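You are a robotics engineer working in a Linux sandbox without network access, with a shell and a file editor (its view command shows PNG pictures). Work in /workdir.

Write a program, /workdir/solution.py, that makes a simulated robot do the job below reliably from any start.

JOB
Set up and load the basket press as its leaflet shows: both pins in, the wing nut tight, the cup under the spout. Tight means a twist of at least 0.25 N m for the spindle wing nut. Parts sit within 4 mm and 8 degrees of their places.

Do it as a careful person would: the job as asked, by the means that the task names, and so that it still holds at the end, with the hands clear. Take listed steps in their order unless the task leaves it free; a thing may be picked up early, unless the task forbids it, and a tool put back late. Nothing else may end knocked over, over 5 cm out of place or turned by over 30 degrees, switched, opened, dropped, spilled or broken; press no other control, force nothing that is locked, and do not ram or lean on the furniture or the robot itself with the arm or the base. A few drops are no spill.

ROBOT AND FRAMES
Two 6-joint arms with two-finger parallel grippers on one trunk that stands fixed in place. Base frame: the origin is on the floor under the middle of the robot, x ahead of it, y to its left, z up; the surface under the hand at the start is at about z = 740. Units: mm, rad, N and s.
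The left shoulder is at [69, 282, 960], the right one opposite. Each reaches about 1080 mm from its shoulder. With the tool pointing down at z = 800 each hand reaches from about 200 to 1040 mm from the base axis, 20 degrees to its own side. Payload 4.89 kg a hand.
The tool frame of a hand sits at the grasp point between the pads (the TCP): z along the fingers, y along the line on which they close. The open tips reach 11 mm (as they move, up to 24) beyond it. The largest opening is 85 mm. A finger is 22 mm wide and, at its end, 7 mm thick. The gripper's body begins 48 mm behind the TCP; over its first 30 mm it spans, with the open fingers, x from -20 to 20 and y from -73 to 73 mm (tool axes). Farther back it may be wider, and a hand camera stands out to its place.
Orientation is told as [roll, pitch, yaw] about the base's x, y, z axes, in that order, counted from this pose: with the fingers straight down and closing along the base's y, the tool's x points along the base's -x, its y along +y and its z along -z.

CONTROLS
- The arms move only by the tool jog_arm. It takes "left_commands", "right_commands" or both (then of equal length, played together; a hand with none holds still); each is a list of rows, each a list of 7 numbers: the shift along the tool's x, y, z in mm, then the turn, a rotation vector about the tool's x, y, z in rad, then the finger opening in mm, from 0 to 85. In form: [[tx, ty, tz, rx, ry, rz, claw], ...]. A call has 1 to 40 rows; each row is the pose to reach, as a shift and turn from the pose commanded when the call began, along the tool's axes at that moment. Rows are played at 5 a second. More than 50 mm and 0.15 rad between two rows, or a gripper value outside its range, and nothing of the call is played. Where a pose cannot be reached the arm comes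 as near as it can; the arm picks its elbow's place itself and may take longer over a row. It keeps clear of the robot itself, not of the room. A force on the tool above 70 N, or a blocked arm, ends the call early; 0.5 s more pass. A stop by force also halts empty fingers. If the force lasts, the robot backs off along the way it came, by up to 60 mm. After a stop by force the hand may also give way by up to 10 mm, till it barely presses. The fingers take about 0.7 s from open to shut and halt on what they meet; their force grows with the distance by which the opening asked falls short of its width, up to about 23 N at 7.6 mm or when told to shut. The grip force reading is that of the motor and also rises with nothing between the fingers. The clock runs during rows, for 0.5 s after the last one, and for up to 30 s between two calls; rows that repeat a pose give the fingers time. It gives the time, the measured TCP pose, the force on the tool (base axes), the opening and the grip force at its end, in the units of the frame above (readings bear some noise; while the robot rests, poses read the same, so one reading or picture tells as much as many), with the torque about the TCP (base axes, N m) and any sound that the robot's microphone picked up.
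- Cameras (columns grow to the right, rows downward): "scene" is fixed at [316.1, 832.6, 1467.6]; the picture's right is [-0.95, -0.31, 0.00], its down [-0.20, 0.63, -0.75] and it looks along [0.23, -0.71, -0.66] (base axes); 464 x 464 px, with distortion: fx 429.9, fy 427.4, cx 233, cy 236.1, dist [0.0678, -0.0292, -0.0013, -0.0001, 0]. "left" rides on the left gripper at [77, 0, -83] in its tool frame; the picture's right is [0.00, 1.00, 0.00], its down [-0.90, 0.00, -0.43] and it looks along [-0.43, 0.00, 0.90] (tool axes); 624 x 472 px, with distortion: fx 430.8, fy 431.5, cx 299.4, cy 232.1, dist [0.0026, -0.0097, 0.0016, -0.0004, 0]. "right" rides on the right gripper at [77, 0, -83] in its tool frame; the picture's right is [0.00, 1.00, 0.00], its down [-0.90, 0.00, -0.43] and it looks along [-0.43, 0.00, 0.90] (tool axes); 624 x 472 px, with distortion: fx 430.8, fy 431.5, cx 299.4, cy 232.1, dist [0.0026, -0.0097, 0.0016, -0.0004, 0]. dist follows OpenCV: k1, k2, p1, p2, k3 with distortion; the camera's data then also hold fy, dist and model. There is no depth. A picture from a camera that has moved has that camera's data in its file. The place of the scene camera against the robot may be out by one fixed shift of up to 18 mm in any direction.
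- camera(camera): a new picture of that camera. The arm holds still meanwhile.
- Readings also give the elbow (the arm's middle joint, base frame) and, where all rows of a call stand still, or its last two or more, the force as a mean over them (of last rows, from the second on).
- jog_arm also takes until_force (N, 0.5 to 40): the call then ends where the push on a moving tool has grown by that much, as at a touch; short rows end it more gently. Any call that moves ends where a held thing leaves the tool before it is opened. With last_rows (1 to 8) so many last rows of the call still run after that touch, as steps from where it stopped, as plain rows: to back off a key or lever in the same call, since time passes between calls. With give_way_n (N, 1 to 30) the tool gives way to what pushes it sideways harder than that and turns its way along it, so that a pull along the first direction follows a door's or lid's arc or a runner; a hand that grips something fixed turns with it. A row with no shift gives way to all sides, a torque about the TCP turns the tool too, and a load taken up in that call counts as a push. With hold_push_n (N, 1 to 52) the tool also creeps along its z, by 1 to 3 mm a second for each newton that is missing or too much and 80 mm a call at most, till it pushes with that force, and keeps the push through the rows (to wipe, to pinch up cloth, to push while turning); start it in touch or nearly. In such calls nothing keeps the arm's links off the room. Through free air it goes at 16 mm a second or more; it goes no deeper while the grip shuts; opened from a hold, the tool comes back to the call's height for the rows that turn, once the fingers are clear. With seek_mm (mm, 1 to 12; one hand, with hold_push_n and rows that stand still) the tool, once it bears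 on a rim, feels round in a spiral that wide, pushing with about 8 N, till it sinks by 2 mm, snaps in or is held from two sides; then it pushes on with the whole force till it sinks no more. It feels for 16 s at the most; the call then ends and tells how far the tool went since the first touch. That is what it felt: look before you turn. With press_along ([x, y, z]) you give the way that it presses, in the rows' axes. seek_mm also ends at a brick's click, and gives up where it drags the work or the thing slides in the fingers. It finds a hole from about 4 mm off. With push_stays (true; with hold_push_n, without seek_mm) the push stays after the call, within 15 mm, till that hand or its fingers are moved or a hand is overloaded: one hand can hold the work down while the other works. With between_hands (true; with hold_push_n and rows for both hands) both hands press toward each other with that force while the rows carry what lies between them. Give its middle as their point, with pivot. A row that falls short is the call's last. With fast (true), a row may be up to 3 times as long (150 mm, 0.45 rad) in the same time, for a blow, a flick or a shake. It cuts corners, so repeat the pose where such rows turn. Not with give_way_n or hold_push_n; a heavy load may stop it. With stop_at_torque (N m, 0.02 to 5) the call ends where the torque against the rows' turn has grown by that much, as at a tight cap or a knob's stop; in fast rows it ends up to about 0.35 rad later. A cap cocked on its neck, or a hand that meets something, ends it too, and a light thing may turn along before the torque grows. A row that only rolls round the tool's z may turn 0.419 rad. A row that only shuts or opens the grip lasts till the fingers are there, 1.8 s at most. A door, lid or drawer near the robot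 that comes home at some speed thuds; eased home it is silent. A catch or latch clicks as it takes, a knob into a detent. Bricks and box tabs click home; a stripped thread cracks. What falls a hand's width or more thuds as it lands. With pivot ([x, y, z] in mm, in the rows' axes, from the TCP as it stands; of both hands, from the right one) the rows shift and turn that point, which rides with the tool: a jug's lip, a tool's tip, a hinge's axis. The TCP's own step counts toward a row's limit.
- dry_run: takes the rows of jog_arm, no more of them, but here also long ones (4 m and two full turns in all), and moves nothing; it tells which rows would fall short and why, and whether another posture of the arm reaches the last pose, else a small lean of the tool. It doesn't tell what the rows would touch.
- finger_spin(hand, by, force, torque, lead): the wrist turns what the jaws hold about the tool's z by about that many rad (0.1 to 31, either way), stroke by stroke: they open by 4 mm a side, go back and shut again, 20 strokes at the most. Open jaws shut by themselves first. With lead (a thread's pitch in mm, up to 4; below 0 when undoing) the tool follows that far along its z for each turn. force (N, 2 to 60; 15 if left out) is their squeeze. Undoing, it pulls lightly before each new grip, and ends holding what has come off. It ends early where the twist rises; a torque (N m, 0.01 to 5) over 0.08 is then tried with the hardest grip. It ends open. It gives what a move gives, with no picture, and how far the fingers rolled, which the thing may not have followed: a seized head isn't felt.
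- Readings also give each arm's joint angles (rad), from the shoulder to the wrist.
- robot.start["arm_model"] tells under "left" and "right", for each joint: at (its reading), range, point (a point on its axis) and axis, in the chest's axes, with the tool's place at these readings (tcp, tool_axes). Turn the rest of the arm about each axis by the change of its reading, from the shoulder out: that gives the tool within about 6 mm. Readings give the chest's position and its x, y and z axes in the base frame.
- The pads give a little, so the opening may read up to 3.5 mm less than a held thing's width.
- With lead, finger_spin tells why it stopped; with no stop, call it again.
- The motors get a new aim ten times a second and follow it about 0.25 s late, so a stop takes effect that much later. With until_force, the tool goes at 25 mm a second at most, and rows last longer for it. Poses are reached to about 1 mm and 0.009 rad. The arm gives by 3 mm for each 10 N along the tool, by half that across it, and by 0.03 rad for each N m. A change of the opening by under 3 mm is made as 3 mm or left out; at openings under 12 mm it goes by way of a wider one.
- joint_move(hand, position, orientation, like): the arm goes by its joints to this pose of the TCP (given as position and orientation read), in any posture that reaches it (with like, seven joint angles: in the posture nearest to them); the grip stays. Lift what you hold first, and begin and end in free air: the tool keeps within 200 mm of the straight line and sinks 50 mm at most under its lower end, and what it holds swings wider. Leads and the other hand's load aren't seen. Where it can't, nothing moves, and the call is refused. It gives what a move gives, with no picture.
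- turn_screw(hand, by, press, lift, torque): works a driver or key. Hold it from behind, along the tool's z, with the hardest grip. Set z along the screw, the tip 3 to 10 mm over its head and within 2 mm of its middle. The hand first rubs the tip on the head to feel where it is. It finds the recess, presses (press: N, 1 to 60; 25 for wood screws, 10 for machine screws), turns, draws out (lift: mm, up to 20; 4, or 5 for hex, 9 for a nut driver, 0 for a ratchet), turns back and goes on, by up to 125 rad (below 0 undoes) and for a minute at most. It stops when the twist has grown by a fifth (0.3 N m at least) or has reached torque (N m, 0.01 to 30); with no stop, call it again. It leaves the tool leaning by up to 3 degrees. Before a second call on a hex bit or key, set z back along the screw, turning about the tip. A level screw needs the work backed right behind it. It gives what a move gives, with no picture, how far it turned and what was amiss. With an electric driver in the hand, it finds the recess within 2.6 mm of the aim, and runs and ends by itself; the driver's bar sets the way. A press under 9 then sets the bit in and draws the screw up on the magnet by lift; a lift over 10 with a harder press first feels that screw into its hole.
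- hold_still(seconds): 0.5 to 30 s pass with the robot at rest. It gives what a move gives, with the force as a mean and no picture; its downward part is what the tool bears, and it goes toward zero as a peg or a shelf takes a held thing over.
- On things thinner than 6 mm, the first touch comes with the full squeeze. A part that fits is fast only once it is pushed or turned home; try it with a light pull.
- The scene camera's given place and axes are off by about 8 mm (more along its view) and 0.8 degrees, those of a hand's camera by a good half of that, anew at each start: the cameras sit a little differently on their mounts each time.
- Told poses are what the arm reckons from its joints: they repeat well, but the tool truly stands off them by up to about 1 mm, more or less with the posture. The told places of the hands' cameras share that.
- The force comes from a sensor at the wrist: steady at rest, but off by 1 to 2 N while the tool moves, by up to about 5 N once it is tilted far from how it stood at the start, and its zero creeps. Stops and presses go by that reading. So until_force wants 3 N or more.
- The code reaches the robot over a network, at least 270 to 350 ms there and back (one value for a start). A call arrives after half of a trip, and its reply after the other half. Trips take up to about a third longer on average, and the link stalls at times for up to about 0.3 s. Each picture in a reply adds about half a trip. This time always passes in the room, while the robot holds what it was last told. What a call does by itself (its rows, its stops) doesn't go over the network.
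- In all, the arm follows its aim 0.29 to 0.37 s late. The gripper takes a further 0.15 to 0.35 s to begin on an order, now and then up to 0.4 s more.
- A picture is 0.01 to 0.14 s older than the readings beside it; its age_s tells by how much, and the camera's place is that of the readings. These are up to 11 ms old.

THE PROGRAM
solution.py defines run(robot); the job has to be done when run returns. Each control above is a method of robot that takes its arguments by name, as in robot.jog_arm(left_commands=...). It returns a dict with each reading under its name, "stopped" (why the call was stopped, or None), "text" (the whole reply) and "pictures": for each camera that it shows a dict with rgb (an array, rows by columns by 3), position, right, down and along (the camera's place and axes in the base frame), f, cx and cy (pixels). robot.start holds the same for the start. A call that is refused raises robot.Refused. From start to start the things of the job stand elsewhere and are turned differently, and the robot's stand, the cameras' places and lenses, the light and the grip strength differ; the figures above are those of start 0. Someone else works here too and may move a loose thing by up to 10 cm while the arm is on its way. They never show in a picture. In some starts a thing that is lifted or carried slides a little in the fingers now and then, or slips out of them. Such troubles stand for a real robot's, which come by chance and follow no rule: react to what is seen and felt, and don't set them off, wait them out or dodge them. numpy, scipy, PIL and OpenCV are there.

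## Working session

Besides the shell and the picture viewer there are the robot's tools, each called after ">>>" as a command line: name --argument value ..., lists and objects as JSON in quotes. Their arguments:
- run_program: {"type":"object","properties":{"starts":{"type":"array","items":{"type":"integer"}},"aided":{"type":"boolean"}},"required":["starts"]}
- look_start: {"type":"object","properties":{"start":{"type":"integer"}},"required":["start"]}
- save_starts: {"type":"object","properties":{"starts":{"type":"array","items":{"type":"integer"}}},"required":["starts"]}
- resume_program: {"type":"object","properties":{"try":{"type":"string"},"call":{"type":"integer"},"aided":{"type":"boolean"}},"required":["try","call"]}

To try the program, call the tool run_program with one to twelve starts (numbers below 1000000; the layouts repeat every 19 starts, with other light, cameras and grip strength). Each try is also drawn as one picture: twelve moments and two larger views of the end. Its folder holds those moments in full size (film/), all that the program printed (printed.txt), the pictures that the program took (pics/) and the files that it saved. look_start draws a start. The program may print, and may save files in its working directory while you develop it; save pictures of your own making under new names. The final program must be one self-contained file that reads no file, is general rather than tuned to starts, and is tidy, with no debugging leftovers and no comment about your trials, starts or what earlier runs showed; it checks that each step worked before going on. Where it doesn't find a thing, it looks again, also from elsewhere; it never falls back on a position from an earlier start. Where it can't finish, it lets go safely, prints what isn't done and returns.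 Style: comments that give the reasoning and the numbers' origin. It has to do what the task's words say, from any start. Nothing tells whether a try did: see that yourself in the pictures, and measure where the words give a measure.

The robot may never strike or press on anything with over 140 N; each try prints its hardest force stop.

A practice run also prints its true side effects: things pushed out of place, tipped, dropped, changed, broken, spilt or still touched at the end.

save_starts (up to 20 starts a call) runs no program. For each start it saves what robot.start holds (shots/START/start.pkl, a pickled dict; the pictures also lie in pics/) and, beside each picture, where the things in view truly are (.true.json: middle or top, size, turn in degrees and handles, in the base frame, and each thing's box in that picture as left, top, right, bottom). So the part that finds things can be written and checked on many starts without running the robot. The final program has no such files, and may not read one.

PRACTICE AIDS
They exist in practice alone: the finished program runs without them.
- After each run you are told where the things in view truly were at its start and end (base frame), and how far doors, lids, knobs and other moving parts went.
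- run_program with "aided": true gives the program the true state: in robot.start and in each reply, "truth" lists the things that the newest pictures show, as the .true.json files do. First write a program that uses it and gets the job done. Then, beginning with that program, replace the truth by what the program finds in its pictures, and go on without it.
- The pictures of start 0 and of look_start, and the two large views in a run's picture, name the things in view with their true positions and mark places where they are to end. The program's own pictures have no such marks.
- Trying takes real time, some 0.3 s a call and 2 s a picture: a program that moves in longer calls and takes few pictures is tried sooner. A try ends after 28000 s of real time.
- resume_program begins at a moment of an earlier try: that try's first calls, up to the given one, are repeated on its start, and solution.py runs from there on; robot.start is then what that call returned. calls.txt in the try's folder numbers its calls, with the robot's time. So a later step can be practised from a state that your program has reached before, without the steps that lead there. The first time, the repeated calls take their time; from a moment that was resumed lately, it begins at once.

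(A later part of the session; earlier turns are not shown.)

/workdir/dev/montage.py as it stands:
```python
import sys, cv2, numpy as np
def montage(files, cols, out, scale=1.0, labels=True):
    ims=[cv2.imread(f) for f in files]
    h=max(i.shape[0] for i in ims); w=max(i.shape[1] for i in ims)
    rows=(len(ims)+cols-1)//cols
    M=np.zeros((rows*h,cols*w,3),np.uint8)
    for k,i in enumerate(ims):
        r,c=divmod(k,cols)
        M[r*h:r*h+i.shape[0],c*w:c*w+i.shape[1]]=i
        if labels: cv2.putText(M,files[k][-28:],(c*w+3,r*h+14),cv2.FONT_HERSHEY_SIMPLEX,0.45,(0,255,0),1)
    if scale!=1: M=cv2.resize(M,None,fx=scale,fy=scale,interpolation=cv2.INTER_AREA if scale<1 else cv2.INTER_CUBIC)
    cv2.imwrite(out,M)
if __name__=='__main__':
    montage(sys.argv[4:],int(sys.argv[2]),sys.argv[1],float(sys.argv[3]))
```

>>> run_program --starts '[10,11,12,13,14,15,16,17,18]' --aided true

```text
start 10: the program ran to its end; ended at 46 s after 24 calls; force stops 0; side effects: none; picture: runs/008_start10/film.png
truly, at the start (base frame, mm): black-hooped basket half middle [741.0, 208.0, 776.0], turned -87.0 degrees; silver-hooped basket half middle [628.0, 230.0, 776.0], turned 73.0 degrees; basket pin middle [728.0, -156.0, 747.0], turned 53.0 degrees; mash bag middle [468.0, 227.0, 766.0], turned -24.0 degrees; half-moon board middle [462.0, 68.0, 747.0], turned -86.0 degrees; press block middle [779.0, -203.0, 753.0], turned -1.0 degrees; basket pin middle [693.0, -257.0, 747.0], turned 59.0 degrees; mash bag middle [639.0, 384.0, 766.0], turned 16.0 degrees; half-moon board middle [475.0, -288.0, 747.0], turned 54.0 degrees; press block middle [637.0, -185.0, 753.0], turned -111.0 degrees; thrust plate middle [604.0, -283.0, 751.0], turned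 -141.0 degrees; must cup middle [869.0, 293.0, 761.0], turned -10.0 degrees; spindle wing nut middle [910.0, -322.0, 752.0], turned -10.0 degrees; thrust collar middle [545.0, 475.0, 744.0], turned -90.0 degrees; thrust collar middle [627.0, 475.0, 744.0], turned -90.0 degrees
truly, at the end (base frame, mm): black-hooped basket half middle [741.0, 208.0, 776.0], turned -87.0 degrees; silver-hooped basket half middle [628.0, 230.0, 776.0], turned 73.0 degrees; basket pin middle [728.0, -156.0, 747.0], turned 53.0 degrees; mash bag middle [468.0, 227.0, 766.0], turned -24.0 degrees; half-moon board middle [462.0, 68.0, 747.0], turned -86.0 degrees; press block middle [779.0, -203.0, 753.0], turned -1.0 degrees; basket pin middle [693.0, -257.0, 747.0], turned 59.0 degrees; mash bag middle [639.0, 384.0, 766.0], turned 16.0 degrees; half-moon board middle [475.0, -288.0, 747.0], turned 54.0 degrees; press block middle [637.0, -185.0, 753.0], turned -111.0 degrees; thrust plate middle [604.0, -283.0, 751.0], turned -141.0 degrees; must cup middle [869.0, 293.0, 761.0], turned -10.0 degrees; spindle wing nut middle [910.0, -322.0, 752.0], turned -10.0 degrees; siphon leaflet middle [621.0, -610.0, 873.0], turned 90.0 degrees; thrust collar middle [545.0, 475.0, 744.0], turned -90.0 degrees; filter plate middle [525.0, 600.0, 746.0], turned -90.0 degrees

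start 11: the program ran to its end; ended at 46 s after 24 calls; force stops 0; side effects: none; picture: runs/008_start11/film.png
truly, at the start (base frame, mm): black-hooped basket half middle [704.0, 268.0, 776.0], turned -81.0 degrees; silver-hooped basket half middle [551.0, 241.0, 776.0], turned -170.0 degrees; basket pin middle [632.0, -127.0, 747.0], turned 138.0 degrees; mash bag middle [486.0, 116.0, 766.0], turned -82.0 degrees; half-moon board middle [517.0, -24.0, 747.0], turned 142.0 degrees; press block middle [772.0, -97.0, 753.0], turned 176.0 degrees; basket pin middle [590.0, -207.0, 747.0], turned -128.0 degrees; mash bag middle [554.0, 366.0, 766.0], turned 124.0 degrees; half-moon board middle [434.0, -181.0, 747.0], turned 59.0 degrees; press block middle [870.0, -234.0, 753.0], turned 174.0 degrees; thrust plate middle [910.0, -322.0, 751.0], turned 178.0 degrees; must cup middle [831.0, 381.0, 761.0], turned 87.0 degrees; spindle wing nut middle [718.0, -245.0, 752.0], turned -34.0 degrees; siphon leaflet middle [671.0, -560.0, 873.0], turned 90.0 degrees; thrust collar middle [677.0, 525.0, 744.0], turned -90.0 degrees; star nut middle [739.0, 525.0, 750.0], turned -90.0 degrees
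truly, at the end (base frame, mm): black-hooped basket half middle [704.0, 268.0, 776.0], turned -81.0 degrees; silver-hooped basket half middle [551.0, 241.0, 776.0], turned -170.0 degrees; basket pin middle [632.0, -127.0, 747.0], turned 138.0 degrees; mash bag middle [486.0, 116.0, 766.0], turned -82.0 degrees; half-moon board middle [517.0, -24.0, 747.0], turned 142.0 degrees; press block middle [772.0, -97.0, 753.0], turned 176.0 degrees; basket pin middle [590.0, -207.0, 747.0], turned -128.0 degrees; mash bag middle [554.0, 366.0, 766.0], turned 124.0 degrees; half-moon board middle [434.0, -181.0, 747.0], turned 59.0 degrees; press block middle [870.0, -234.0, 753.0], turned 174.0 degrees; thrust plate middle [910.0, -322.0, 751.0], turned 178.0 degrees; must cup middle [831.0, 381.0, 761.0], turned 87.0 degrees; spindle wing nut middle [718.0, -245.0, 752.0], turned -34.0 degrees; siphon leaflet middle [671.0, -560.0, 873.0], turned 90.0 degrees; thrust collar middle [595.0, 525.0, 744.0], turned -90.0 degrees

start 12: the program ran to its end; ended at 47 s after 24 calls; force stops 0; side effects: none; picture: runs/008_start12/film.png
truly, at the start (base frame, mm): black-hooped basket half middle [890.0, 473.0, 776.0], turned -177.0 degrees; silver-hooped basket half middle [753.0, 281.0, 776.0], turned -170.0 degrees; basket pin middle [659.0, -232.0, 747.0], turned 13.0 degrees; mash bag middle [492.0, 204.0, 766.0], turned -101.0 degrees; half-moon board middle [645.0, -69.0, 747.0], turned 178.0 degrees; press block middle [481.0, 60.0, 753.0], turned -28.0 degrees; basket pin middle [812.0, -23.0, 747.0], turned 109.0 degrees; mash bag middle [596.0, 280.0, 766.0], turned -60.0 degrees; half-moon board middle [484.0, -260.0, 747.0], turned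 -50.0 degrees; press block middle [527.0, -55.0, 753.0], turned -27.0 degrees; thrust plate middle [821.0, -104.0, 751.0], turned -113.0 degrees; must cup middle [649.0, 424.0, 761.0], turned 161.0 degrees; spindle wing nut middle [944.0, -166.0, 752.0], turned -114.0 degrees
truly, at the end (base frame, mm): black-hooped basket half middle [890.0, 473.0, 776.0], turned -177.0 degrees; silver-hooped basket half middle [753.0, 281.0, 776.0], turned -170.0 degrees; basket pin middle [659.0, -232.0, 747.0], turned 13.0 degrees; mash bag middle [492.0, 204.0, 766.0], turned -101.0 degrees; half-moon board middle [645.0, -69.0, 747.0], turned 178.0 degrees; press block middle [481.0, 60.0, 753.0], turned -28.0 degrees; basket pin middle [812.0, -23.0, 747.0], turned 109.0 degrees; mash bag middle [596.0, 280.0, 766.0], turned -60.0 degrees; half-moon board middle [484.0, -260.0, 747.0], turned -50.0 degrees; press block middle [527.0, -55.0, 753.0], turned -27.0 degrees; thrust plate middle [821.0, -104.0, 751.0], turned -113.0 degrees; must cup middle [649.0, 424.0, 761.0], turned 161.0 degrees; spindle wing nut middle [944.0, -166.0, 752.0], turned -114.0 degrees; siphon leaflet middle [671.0, -510.0, 873.0], turned 90.0 degrees; thrust collar middle [595.0, 575.0, 744.0], turned -90.0 degrees

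start 13: the program ran to its end; ended at 48 s after 24 calls; force stops 0; side effects: none; picture: runs/008_start13/film.png
truly, at the start (base frame, mm): black-hooped basket half middle [751.0, 342.0, 776.0], turned -86.0 degrees; silver-hooped basket half middle [589.0, 288.0, 776.0], turned 67.0 degrees; basket pin middle [889.0, -233.0, 747.0], turned 23.0 degrees; mash bag middle [478.0, 73.0, 766.0], turned -56.0 degrees; half-moon board middle [620.0, -24.0, 747.0], turned 31.0 degrees; press block middle [482.0, -103.0, 753.0], turned -18.0 degrees; basket pin middle [831.0, -272.0, 747.0], turned -166.0 degrees; mash bag middle [428.0, 247.0, 766.0], turned -41.0 degrees; half-moon board middle [634.0, -230.0, 747.0], turned 25.0 degrees; press block middle [594.0, -136.0, 753.0], turned -93.0 degrees; thrust plate middle [860.0, -113.0, 751.0], turned 120.0 degrees; must cup middle [707.0, 517.0, 761.0], turned -85.0 degrees; spindle wing nut middle [746.0, -73.0, 752.0], turned 72.0 degrees
truly, at the end (base frame, mm): black-hooped basket half middle [751.0, 342.0, 776.0], turned -86.0 degrees; silver-hooped basket half middle [589.0, 288.0, 776.0], turned 67.0 degrees; basket pin middle [889.0, -233.0, 747.0], turned 23.0 degrees; mash bag middle [478.0, 73.0, 766.0], turned -56.0 degrees; half-moon board middle [620.0, -24.0, 747.0], turned 31.0 degrees; press block middle [482.0, -103.0, 753.0], turned -18.0 degrees; basket pin middle [831.0, -272.0, 747.0], turned -166.0 degrees; mash bag middle [428.0, 247.0, 766.0], turned -41.0 degrees; half-moon board middle [634.0, -230.0, 747.0], turned 25.0 degrees; press block middle [594.0, -136.0, 753.0], turned -93.0 degrees; thrust plate middle [860.0, -113.0, 751.0], turned 120.0 degrees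; must cup middle [707.0, 517.0, 761.0], turned -85.0 degrees; spindle wing nut middle [746.0, -73.0, 752.0], turned 72.0 degrees; siphon leaflet middle [621.0, -510.0, 873.0], turned 90.0 degrees

start 14: the program ran to its end; ended at 46 s after 24 calls; force stops 0; side effects: none; picture: runs/008_start14/film.png
truly, at the start (base frame, mm): black-hooped basket half middle [386.0, 358.0, 776.0], turned 86.0 degrees; silver-hooped basket half middle [633.0, 301.0, 776.0], turned 144.0 degrees; basket pin middle [514.0, -34.0, 747.0], turned 63.0 degrees; mash bag middle [592.0, 460.0, 766.0], turned 73.0 degrees; half-moon board middle [504.0, -141.0, 747.0], turned 82.0 degrees; press block middle [695.0, -40.0, 753.0], turned -70.0 degrees; basket pin middle [548.0, -293.0, 746.0], turned 25.0 degrees; mash bag middle [413.0, 142.0, 766.0], turned 68.0 degrees; half-moon board middle [407.0, 2.0, 747.0], turned 131.0 degrees; press block middle [667.0, -136.0, 753.0], turned 101.0 degrees; thrust plate middle [635.0, -220.0, 751.0], turned 41.0 degrees; must cup middle [695.0, 490.0, 761.0], turned 170.0 degrees; spindle wing nut middle [938.0, -223.0, 752.0], turned -150.0 degrees
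truly, at the end (base frame, mm): black-hooped basket half middle [386.0, 358.0, 776.0], turned 86.0 degrees; silver-hooped basket half middle [633.0, 301.0, 776.0], turned 144.0 degrees; basket pin middle [514.0, -34.0, 747.0], turned 63.0 degrees; mash bag middle [592.0, 460.0, 766.0], turned 73.0 degrees; half-moon board middle [504.0, -141.0, 747.0], turned 82.0 degrees; press block middle [695.0, -40.0, 753.0], turned -70.0 degrees; basket pin middle [548.0, -293.0, 746.0], turned 25.0 degrees; mash bag middle [413.0, 142.0, 766.0], turned 68.0 degrees; half-moon board middle [407.0, 2.0, 747.0], turned 131.0 degrees; press block middle [667.0, -136.0, 753.0], turned 101.0 degrees; thrust plate middle [635.0, -220.0, 751.0], turned 41.0 degrees; must cup middle [695.0, 490.0, 761.0], turned 170.0 degrees; spindle wing nut middle [938.0, -223.0, 752.0], turned -150.0 degrees; siphon leaflet middle [597.0, -521.0, 873.0], turned 102.0 degrees

start 15: the program ran to its end; ended at 45 s after 24 calls; force stops 0; side effects: none; picture: runs/008_start15/film.png
truly, at the start (base frame, mm): black-hooped basket half middle [719.0, 270.0, 776.0], turned -99.0 degrees; silver-hooped basket half middle [610.0, 237.0, 776.0], turned 98.0 degrees; basket pin middle [614.0, -147.0, 747.0], turned 51.0 degrees; mash bag middle [410.0, 0.0, 766.0], turned -125.0 degrees; half-moon board middle [491.0, -151.0, 747.0], turned -91.0 degrees; press block middle [442.0, -265.0, 753.0], turned 36.0 degrees; basket pin middle [709.0, -143.0, 747.0], turned 46.0 degrees; mash bag middle [354.0, 201.0, 766.0], turned 57.0 degrees; half-moon board middle [616.0, -344.0, 747.0], turned 177.0 degrees; press block middle [323.0, -256.0, 753.0], turned -130.0 degrees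; thrust plate middle [608.0, -251.0, 751.0], turned -5.0 degrees; must cup middle [520.0, 410.0, 761.0], turned 82.0 degrees; spindle wing nut middle [724.0, -200.0, 752.0], turned -10.0 degrees; pin block middle [715.0, -305.0, 751.0], turned -90.0 degrees
truly, at the end (base frame, mm): black-hooped basket half middle [719.0, 270.0, 776.0], turned -99.0 degrees; silver-hooped basket half middle [610.0, 237.0, 776.0], turned 98.0 degrees; basket pin middle [614.0, -147.0, 747.0], turned 51.0 degrees; mash bag middle [410.0, 0.0, 766.0], turned -125.0 degrees; half-moon board middle [491.0, -151.0, 747.0], turned -91.0 degrees; press block middle [442.0, -265.0, 753.0], turned 36.0 degrees; basket pin middle [709.0, -143.0, 747.0], turned 46.0 degrees; mash bag middle [354.0, 201.0, 766.0], turned 57.0 degrees; half-moon board middle [616.0, -344.0, 747.0], turned 177.0 degrees; press block middle [323.0, -256.0, 753.0], turned -130.0 degrees; thrust plate middle [608.0, -251.0, 751.0], turned -5.0 degrees; must cup middle [520.0, 410.0, 761.0], turned 82.0 degrees; spindle wing nut middle [724.0, -200.0, 752.0], turned -10.0 degrees; siphon leaflet middle [571.0, -610.0, 873.0], turned 90.0 degrees; thrust collar middle [495.0, 475.0, 744.0], turned -90.0 degrees; thrust collar middle [577.0, 475.0, 744.0], turned -90.0 degrees

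start 16: the program ran to its end; ended at 45 s after 24 calls; force stops 0; side effects: none; picture: runs/008_start16/film.png
truly, at the start (base frame, mm): black-hooped basket half middle [754.0, 337.0, 776.0], turned -91.0 degrees; silver-hooped basket half middle [612.0, 234.0, 776.0], turned 58.0 degrees; basket pin middle [545.0, -119.0, 747.0], turned 24.0 degrees; mash bag middle [415.0, 150.0, 766.0], turned 23.0 degrees; half-moon board middle [426.0, -41.0, 747.0], turned 91.0 degrees; press block middle [735.0, -101.0, 753.0], turned 20.0 degrees; basket pin middle [476.0, -153.0, 747.0], turned -57.0 degrees; mash bag middle [523.0, 411.0, 766.0], turned 103.0 degrees; half-moon board middle [459.0, -249.0, 747.0], turned -112.0 degrees; press block middle [619.0, -152.0, 753.0], turned -87.0 degrees; thrust plate middle [573.0, -246.0, 751.0], turned -73.0 degrees; must cup middle [665.0, 438.0, 761.0], turned 82.0 degrees; spindle wing nut middle [875.0, -272.0, 752.0], turned 94.0 degrees; thrust collar middle [545.0, 525.0, 744.0], turned -90.0 degrees; thrust collar middle [627.0, 525.0, 744.0], turned -90.0 degrees; star nut middle [689.0, 525.0, 750.0], turned -90.0 degrees
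truly, at the end (base frame, mm): black-hooped basket half middle [754.0, 337.0, 776.0], turned -91.0 degrees; silver-hooped basket half middle [612.0, 234.0, 776.0], turned 58.0 degrees; basket pin middle [545.0, -119.0, 747.0], turned 24.0 degrees; mash bag middle [415.0, 150.0, 766.0], turned 23.0 degrees; half-moon board middle [426.0, -41.0, 747.0], turned 91.0 degrees; press block middle [735.0, -101.0, 753.0], turned 20.0 degrees; basket pin middle [476.0, -153.0, 747.0], turned -57.0 degrees; mash bag middle [523.0, 411.0, 766.0], turned 103.0 degrees; half-moon board middle [459.0, -249.0, 747.0], turned -112.0 degrees; press block middle [619.0, -152.0, 753.0], turned -87.0 degrees; thrust plate middle [573.0, -246.0, 751.0], turned -73.0 degrees; must cup middle [665.0, 438.0, 761.0], turned 82.0 degrees; spindle wing nut middle [875.0, -272.0, 752.0], turned 94.0 degrees; siphon leaflet middle [621.0, -560.0, 873.0], turned 90.0 degrees; thrust collar middle [545.0, 525.0, 744.0], turned -90.0 degrees; filter plate middle [525.0, 650.0, 746.0], turned -90.0 degrees

start 17: the program ran to its end; ended at 45 s after 24 calls; force stops 0; side effects: none; picture: runs/008_start17/film.png
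truly, at the start (base frame, mm): black-hooped basket half middle [609.0, 220.0, 776.0], turned -169.0 degrees; silver-hooped basket half middle [380.0, 24.0, 776.0], turned 170.0 degrees; basket pin middle [634.0, -227.0, 747.0], turned 19.0 degrees; mash bag middle [416.0, 160.0, 766.0], turned -141.0 degrees; half-moon board middle [462.0, -122.0, 747.0], turned -119.0 degrees; press block middle [627.0, -130.0, 753.0], turned -157.0 degrees; basket pin middle [741.0, -26.0, 747.0], turned 168.0 degrees; mash bag middle [358.0, 283.0, 766.0], turned -64.0 degrees; half-moon board middle [441.0, -279.0, 747.0], turned 41.0 degrees; press block middle [813.0, -251.0, 753.0], turned -34.0 degrees; thrust plate middle [725.0, -358.0, 751.0], turned 76.0 degrees; must cup middle [557.0, 363.0, 761.0], turned -140.0 degrees; spindle wing nut middle [732.0, -85.0, 752.0], turned 59.0 degrees; pin block middle [715.0, -255.0, 751.0], turned -90.0 degrees; siphon leaflet middle [571.0, -560.0, 873.0], turned 90.0 degrees; thrust collar middle [495.0, 525.0, 744.0], turned -90.0 degrees
truly, at the end (base frame, mm): black-hooped basket half middle [609.0, 220.0, 776.0], turned -169.0 degrees; silver-hooped basket half middle [380.0, 24.0, 776.0], turned 170.0 degrees; basket pin middle [634.0, -227.0, 747.0], turned 19.0 degrees; mash bag middle [416.0, 160.0, 766.0], turned -141.0 degrees; half-moon board middle [462.0, -122.0, 747.0], turned -119.0 degrees; press block middle [627.0, -130.0, 753.0], turned -157.0 degrees; basket pin middle [741.0, -26.0, 747.0], turned 168.0 degrees; mash bag middle [358.0, 283.0, 766.0], turned -64.0 degrees; half-moon board middle [441.0, -279.0, 747.0], turned 41.0 degrees; press block middle [813.0, -251.0, 753.0], turned -34.0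 degrees; thrust plate middle [725.0, -358.0, 751.0], turned 76.0 degrees; must cup middle [557.0, 363.0, 761.0], turned -140.0 degrees; spindle wing nut middle [732.0, -85.0, 752.0], turned 59.0 degrees; siphon leaflet middle [571.0, -560.0, 873.0], turned 90.0 degrees; thrust collar middle [495.0, 525.0, 744.0], turned -90.0 degrees; thrust collar middle [577.0, 525.0, 744.0], turned -90.0 degrees

start 18: the program ran to its end; ended at 46 s after 24 calls; force stops 0; side effects: none; picture: runs/008_start18/film.png
truly, at the start (base frame, mm): black-hooped basket half middle [710.0, 190.0, 776.0], turned 90.0 degrees; silver-hooped basket half middle [589.0, 135.0, 776.0], turned -67.0 degrees; basket pin middle [685.0, -320.0, 747.0], turned -168.0 degrees; mash bag middle [413.0, 46.0, 766.0], turned 85.0 degrees; half-moon board middle [518.0, -224.0, 747.0], turned -80.0 degrees; press block middle [600.0, -234.0, 753.0], turned -23.0 degrees; basket pin middle [736.0, -82.0, 750.0], turned 131.0 degrees; mash bag middle [445.0, 201.0, 766.0], turned -37.0 degrees; half-moon board middle [486.0, -348.0, 747.0], turned -152.0 degrees; press block middle [409.0, -130.0, 753.0], turned -163.0 degrees; thrust plate middle [612.0, -387.0, 751.0], turned 77.0 degrees; must cup middle [528.0, 373.0, 761.0], turned 177.0 degrees; spindle wing nut middle [706.0, -231.0, 752.0], turned -51.0 degrees; star nut middle [639.0, 425.0, 750.0], turned -90.0 degrees; thrust collar middle [577.0, 425.0, 744.0], turned -90.0 degrees; star nut middle [721.0, 425.0, 750.0], turned -90.0 degrees
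truly, at the end (base frame, mm): black-hooped basket half middle [710.0, 190.0, 776.0], turned 90.0 degrees; silver-hooped basket half middle [589.0, 135.0, 776.0], turned -67.0 degrees; basket pin middle [685.0, -320.0, 747.0], turned -168.0 degrees; mash bag middle [413.0, 46.0, 766.0], turned 85.0 degrees; half-moon board middle [518.0, -224.0, 747.0], turned -80.0 degrees; press block middle [600.0, -234.0, 753.0], turned -23.0 degrees; basket pin middle [736.0, -82.0, 750.0], turned 131.0 degrees; mash bag middle [445.0, 201.0, 766.0], turned -37.0 degrees; half-moon board middle [486.0, -348.0, 747.0], turned -152.0 degrees; press block middle [409.0, -130.0, 753.0], turned -163.0 degrees; thrust plate middle [612.0, -387.0, 751.0], turned 77.0 degrees; must cup middle [528.0, 373.0, 761.0], turned 177.0 degrees; spindle wing nut middle [706.0, -231.0, 752.0], turned -51.0 degrees; siphon leaflet middle [571.0, -660.0, 873.0], turned 90.0 degrees; filter plate middle [475.0, 550.0, 746.0], turned -90.0 degrees; thrust collar middle [495.0, 425.0, 744.0], turned -90.0 degrees
```

```bash
cd /workdir; mkdir -p dev/surv; for i in 0 1 2 3 4 5 6 7 8 9; do cp runs/007_start$i/log.pkl dev/surv/$i.pkl; done; for i in 10 11 12 13 14 15 16 17 18; do cp runs/008_start$i/log.pkl dev/surv/$i.pkl; done; python dev/montage.py view/a.png 4 0.75 runs/008_start18/pics/0[0-9][1-9]_*.png runs/008_start18/pics/0[1-9]0_*.png; ls runs/008_start18/pics/*.png
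```

```text
runs/008_start18/pics/000_left.png
runs/008_start18/pics/000_right.png
runs/008_start18/pics/000_scene.png
runs/008_start18/pics/003_left.png
runs/008_start18/pics/006_left.png
runs/008_start18/pics/009_left.png
runs/008_start18/pics/011_left.png
runs/008_start18/pics/014_left.png
runs/008_start18/pics/018_right.png
runs/008_start18/pics/020_right.png
runs/008_start18/pics/023_right.png
runs/008_start18/pics/025_right.png
runs/008_start18/pics/028_right.png
runs/008_start18/pics/030_scene.png
```

View /workdir/view/a.png

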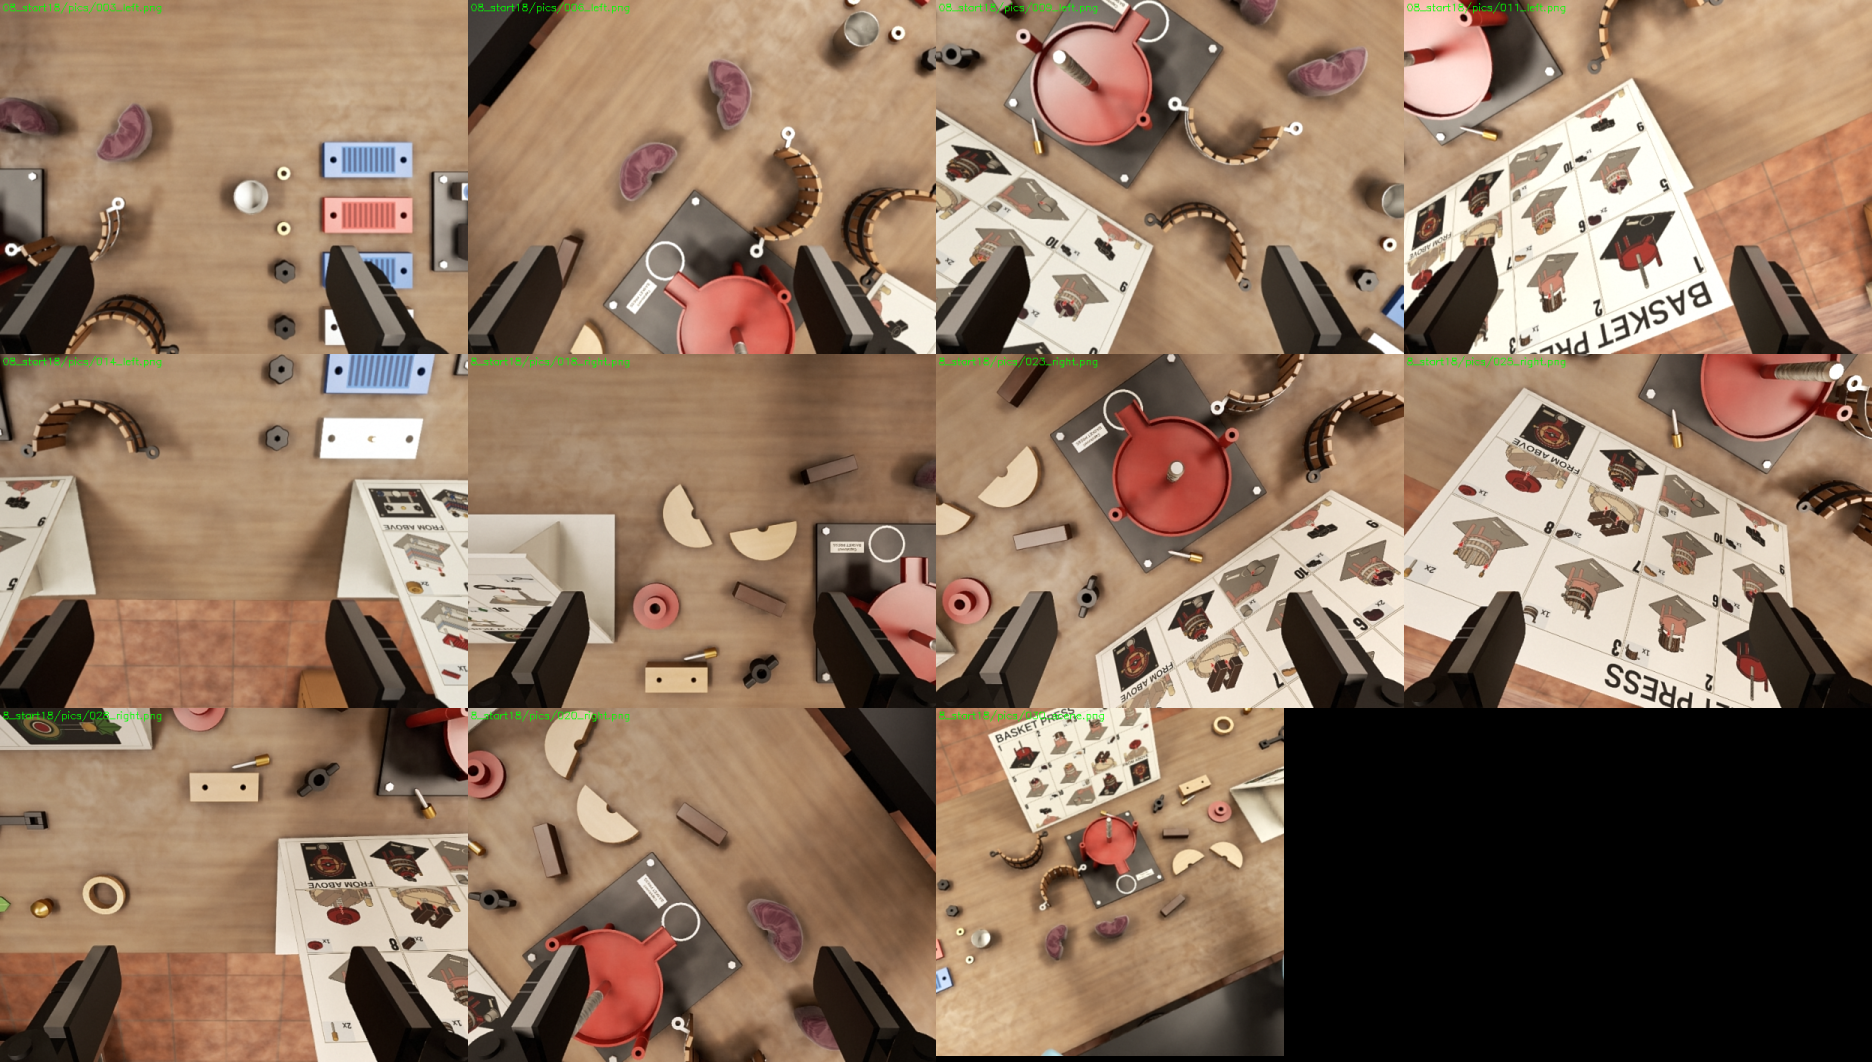

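```bash
cd /workdir; python dev/montage.py view/a.png 5 0.85 $(for i in 0 1 2 3 4 5 6 7 8 9; do ls runs/007_start$i/pics/*scene.png | tail -1; done; for i in 10 11 12 13 14 15 16 17 18; do ls runs/008_start$i/pics/*scene.png | tail -1; done)
```

```text
(no output)
```

View /workdir/view/a.png

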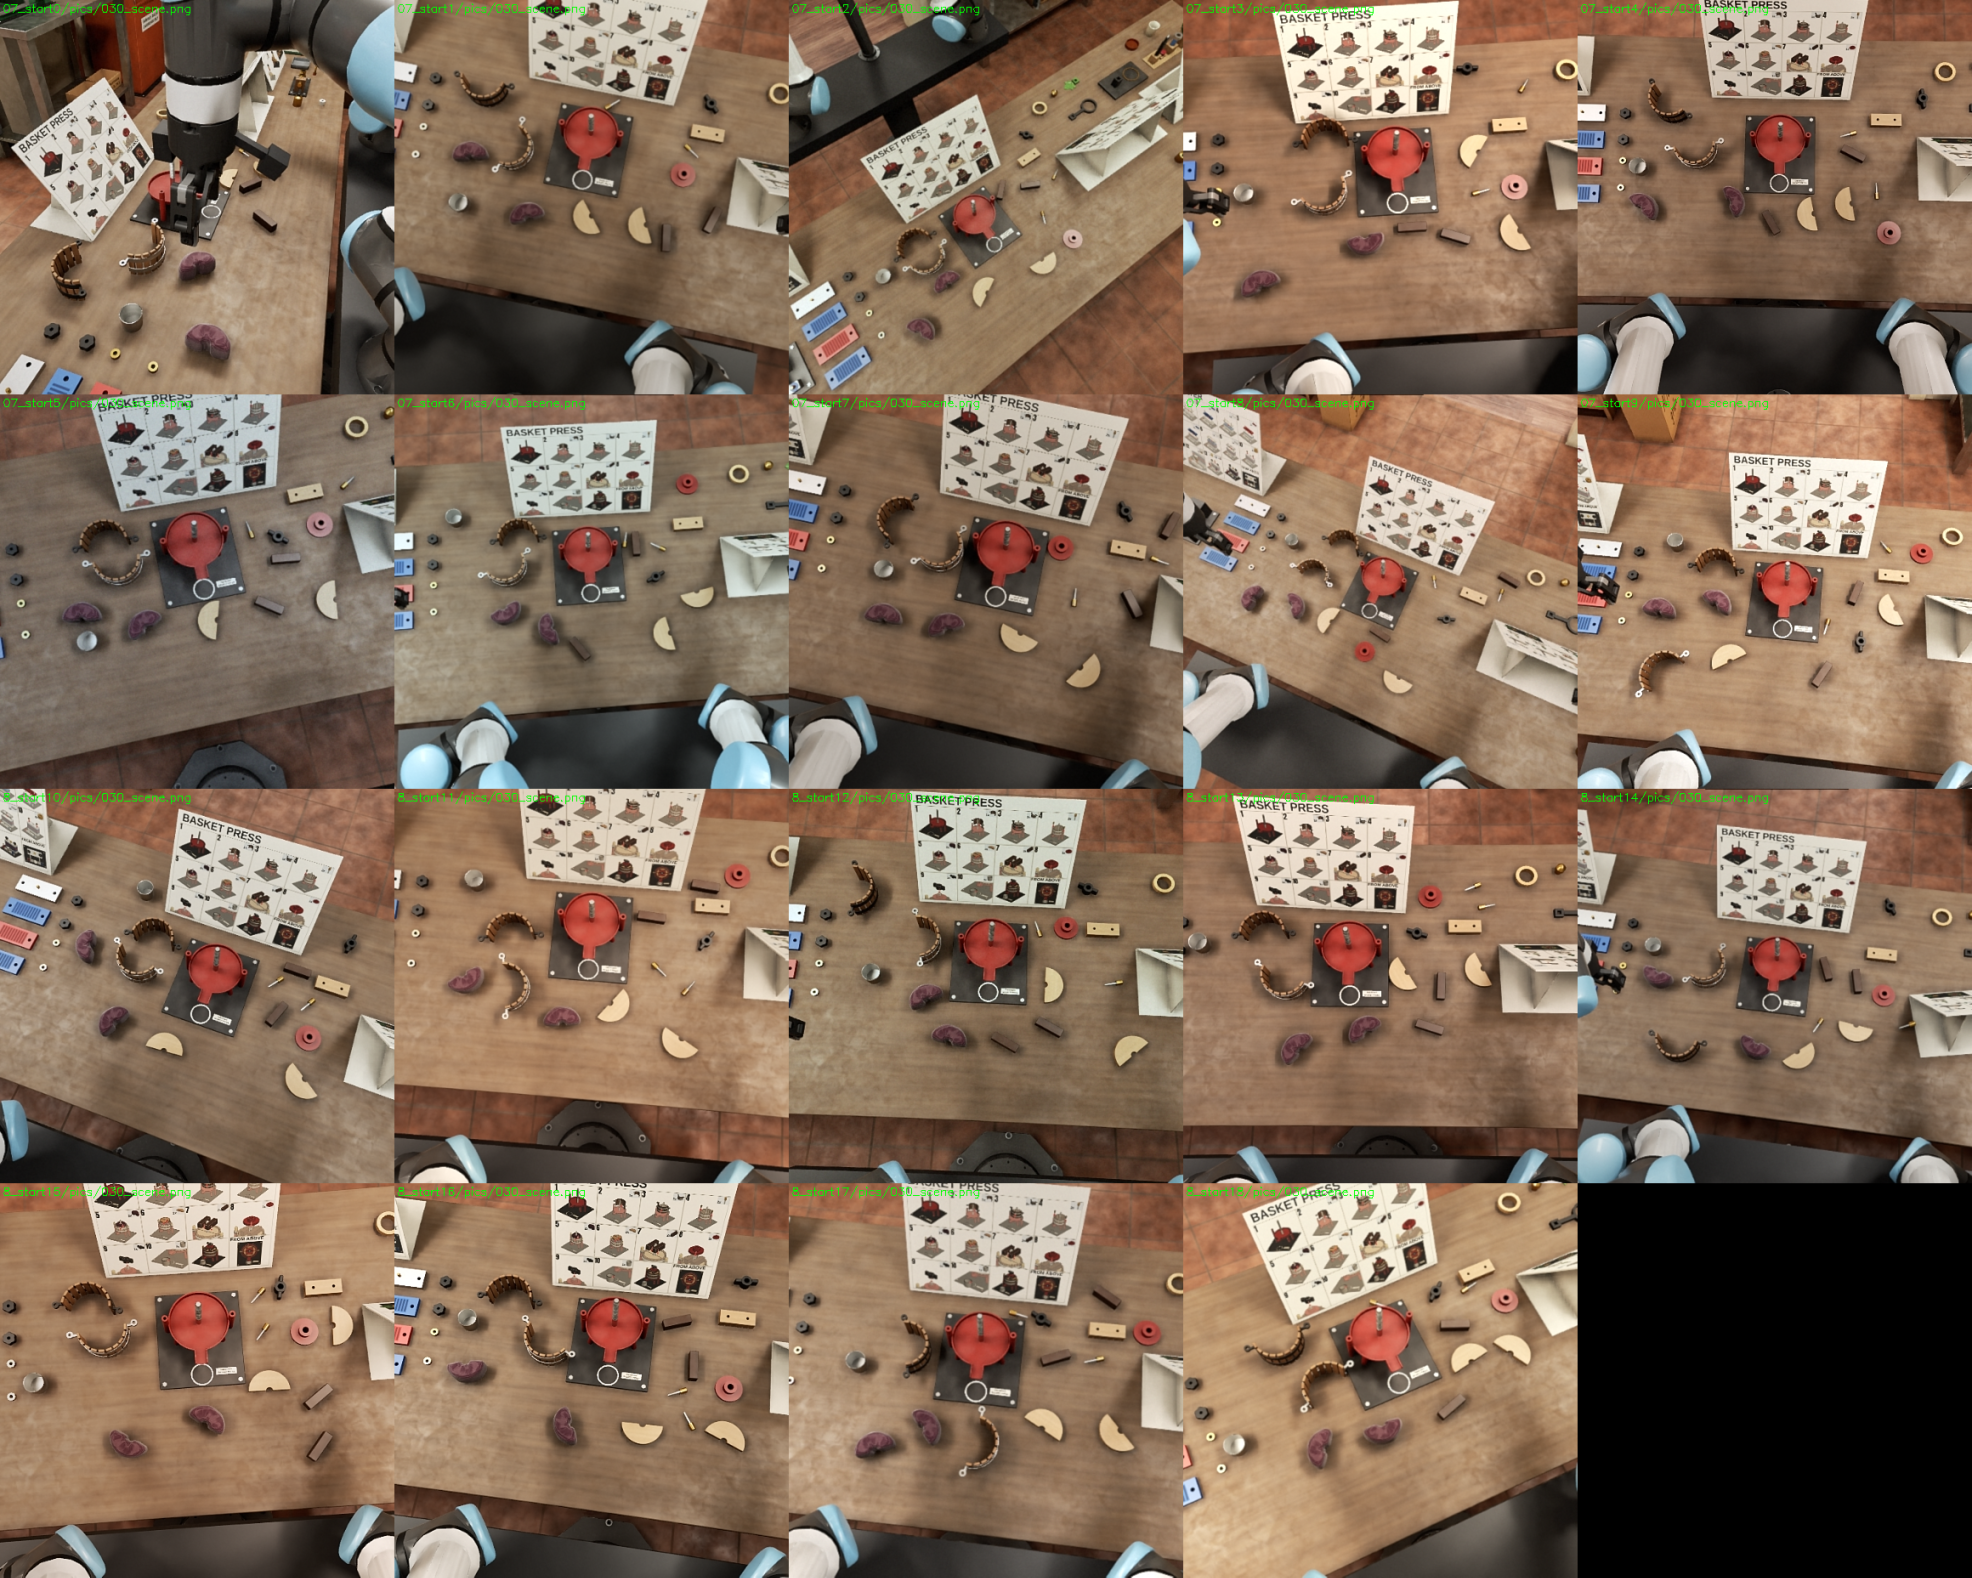

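```bash
cd /workdir; python - <<'E'
import json,glob,pickle
for n in range(19):
    seen={}
    for f in glob.glob(f'shots/{n}/pics/*.true.json'):
        for t in json.load(open(f))['things']: seen[(t['name'],tuple(t['centre']))]=t
    for l in pickle.load(open(f'dev/surv/{n}.pkl','rb')):
        for t in l['truth'] or []: seen[(t['name'],tuple(t['centre']))]=t
    print(n,[(k[0][:8],k[1],t['yaw'],t['tilt'],t['size'] if n==0 else '') for k,t in seen.items() if 'leaf' in k[0]])
    if n in(0,12): print(sorted({(k[0],tuple(t['size'])) for k,t in seen.items()}))
E
python dev/montage.py view/a.png 3 1 runs/007_start0/pics/014_left.png runs/008_start14/pics/018_right.png runs/008_start14/pics/028_right.png start0/pics/000_scene.png runs/007_start2/pics/030_scene.png runs/007_start2/pics/020_right.png
```

```text
0 [('siphon l', (571.0, -560.0, 873.0), 90.0, 0, [420.0, 193.0, 265.0]), ('press le', (878.0, 63.0, 873.0), -89.0, 0, [420.0, 193.0, 265.0])]
[('basket pin', (14.0, 14.0, 50.0)), ('black-hooped basket half', (170.0, 68.0, 72.0)), ('cork ring', (60.0, 60.0, 18.0)), ('filter plate', (130.0, 52.0, 12.0)), ('half-moon board', (101.0, 50.0, 14.0)), ('mash bag', (100.0, 49.0, 52.0)), ('must cup', (48.0, 48.0, 42.0)), ('pin block', (90.0, 36.0, 22.0)), ('press block', (22.0, 74.0, 26.0)), ('press leaflet', (420.0, 193.0, 265.0)), ('silver-hooped basket half', (170.0, 68.0, 72.0)), ('siphon leaflet', (420.0, 193.0, 265.0)), ('spindle wing nut', (60.0, 28.0, 24.0)), ('star nut', (32.0, 28.0, 20.0)), ('thrust collar', (19.0, 19.0, 9.0)), ('thrust plate', (68.0, 65.0, 22.0))]
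1 [('press le', (879.0, -40.0, 873.0), -90.0, 0, ''), ('siphon l', (571.0, -660.0, 873.0), 90.0, 0, '')]
2 [('press le', (539.0, -58.0, 873.0), 88.0, 0, ''), ('siphon l', (829.0, 560.0, 873.0), -90.0, 0, ''), ('iron vin', (510.0, 625.0, 746.0), -90.0, 0, '')]
3 [('press le', (860.0, 162.0, 873.0), -89.0, 0, ''), ('siphon l', (571.0, -510.0, 873.0), 90.0, 0, '')]
4 [('siphon l', (571.0, -610.0, 873.0), 90.0, 0, ''), ('press le', (879.0, 10.0, 873.0), -90.0, 0, '')]
5 [('press le', (1060.0, -81.0, 873.0), -92.0, 0, ''), ('siphon l', (771.0, -660.0, 873.0), 90.0, 0, '')]
6 [('press le', (870.0, 14.0, 873.0), -91.0, 0, ''), ('siphon l', (571.0, -610.0, 873.0), 90.0, 0, '')]
7 [('siphon l', (571.0, -560.0, 873.0), 90.0, 0, ''), ('press le', (867.0, 60.0, 873.0), -91.0, 0, '')]
8 [('siphon l', (571.0, -510.0, 873.0), 90.0, 0, ''), ('press le', (870.0, 76.0, 873.0), -90.0, 0, '')]
9 [('siphon l', (571.0, -510.0, 873.0), 90.0, 0, ''), ('press le', (864.0, 84.0, 873.0), -88.0, 0, '')]
10 [('siphon l', (621.0, -610.0, 873.0), 90.0, 0, ''), ('press le', (929.0, 10.0, 873.0), -90.0, 0, '')]
11 [('siphon l', (671.0, -560.0, 873.0), 90.0, 0, ''), ('press le', (953.0, 38.0, 873.0), -90.0, 0, '')]
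12 [('siphon l', (671.0, -510.0, 873.0), 90.0, 0, ''), ('press le', (979.0, 110.0, 873.0), -90.0, 0, '')]
[('basket pin', (14.0, 14.0, 50.0)), ('black-hooped basket half', (170.0, 68.0, 72.0)), ('half-moon board', (101.0, 50.0, 14.0)), ('mash bag', (100.0, 49.0, 52.0)), ('must cup', (48.0, 48.0, 42.0)), ('pin block', (90.0, 36.0, 22.0)), ('press block', (22.0, 74.0, 26.0)), ('press leaflet', (420.0, 193.0, 265.0)), ('ring arm', (135.0, 66.0, 12.0)), ('silver-hooped basket half', (170.0, 68.0, 72.0)), ('siphon leaflet', (420.0, 193.0, 265.0)), ('spindle wing nut', (60.0, 28.0, 24.0)), ('star nut', (32.0, 28.0, 20.0)), ('thrust collar', (19.0, 19.0, 9.0)), ('thrust plate', (68.0, 65.0, 22.0))]
13 [('siphon l', (621.0, -510.0, 873.0), 90.0, 0, ''), ('press le', (916.0, 163.0, 873.0), -93.0, 0, '')]
14 [('siphon l', (597.0, -521.0, 873.0), 102.0, 0, ''), ('press le', (929.0, 110.0, 873.0), -90.0, 0, '')]
15 [('siphon l', (571.0, -610.0, 873.0), 90.0, 0, ''), ('press le', (879.0, 24.0, 873.0), -90.0, 0, '')]
16 [('siphon l', (621.0, -560.0, 873.0), 90.0, 0, ''), ('press le', (908.0, 35.0, 873.0), -88.0, 0, '')]
17 [('siphon l', (571.0, -560.0, 873.0), 90.0, 0, ''), ('press le', (879.0, 60.0, 873.0), -90.0, 0, '')]
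18 [('siphon l', (571.0, -660.0, 873.0), 90.0, 0, ''), ('press le', (877.0, -64.0, 873.0), -88.0, 0, '')]
```

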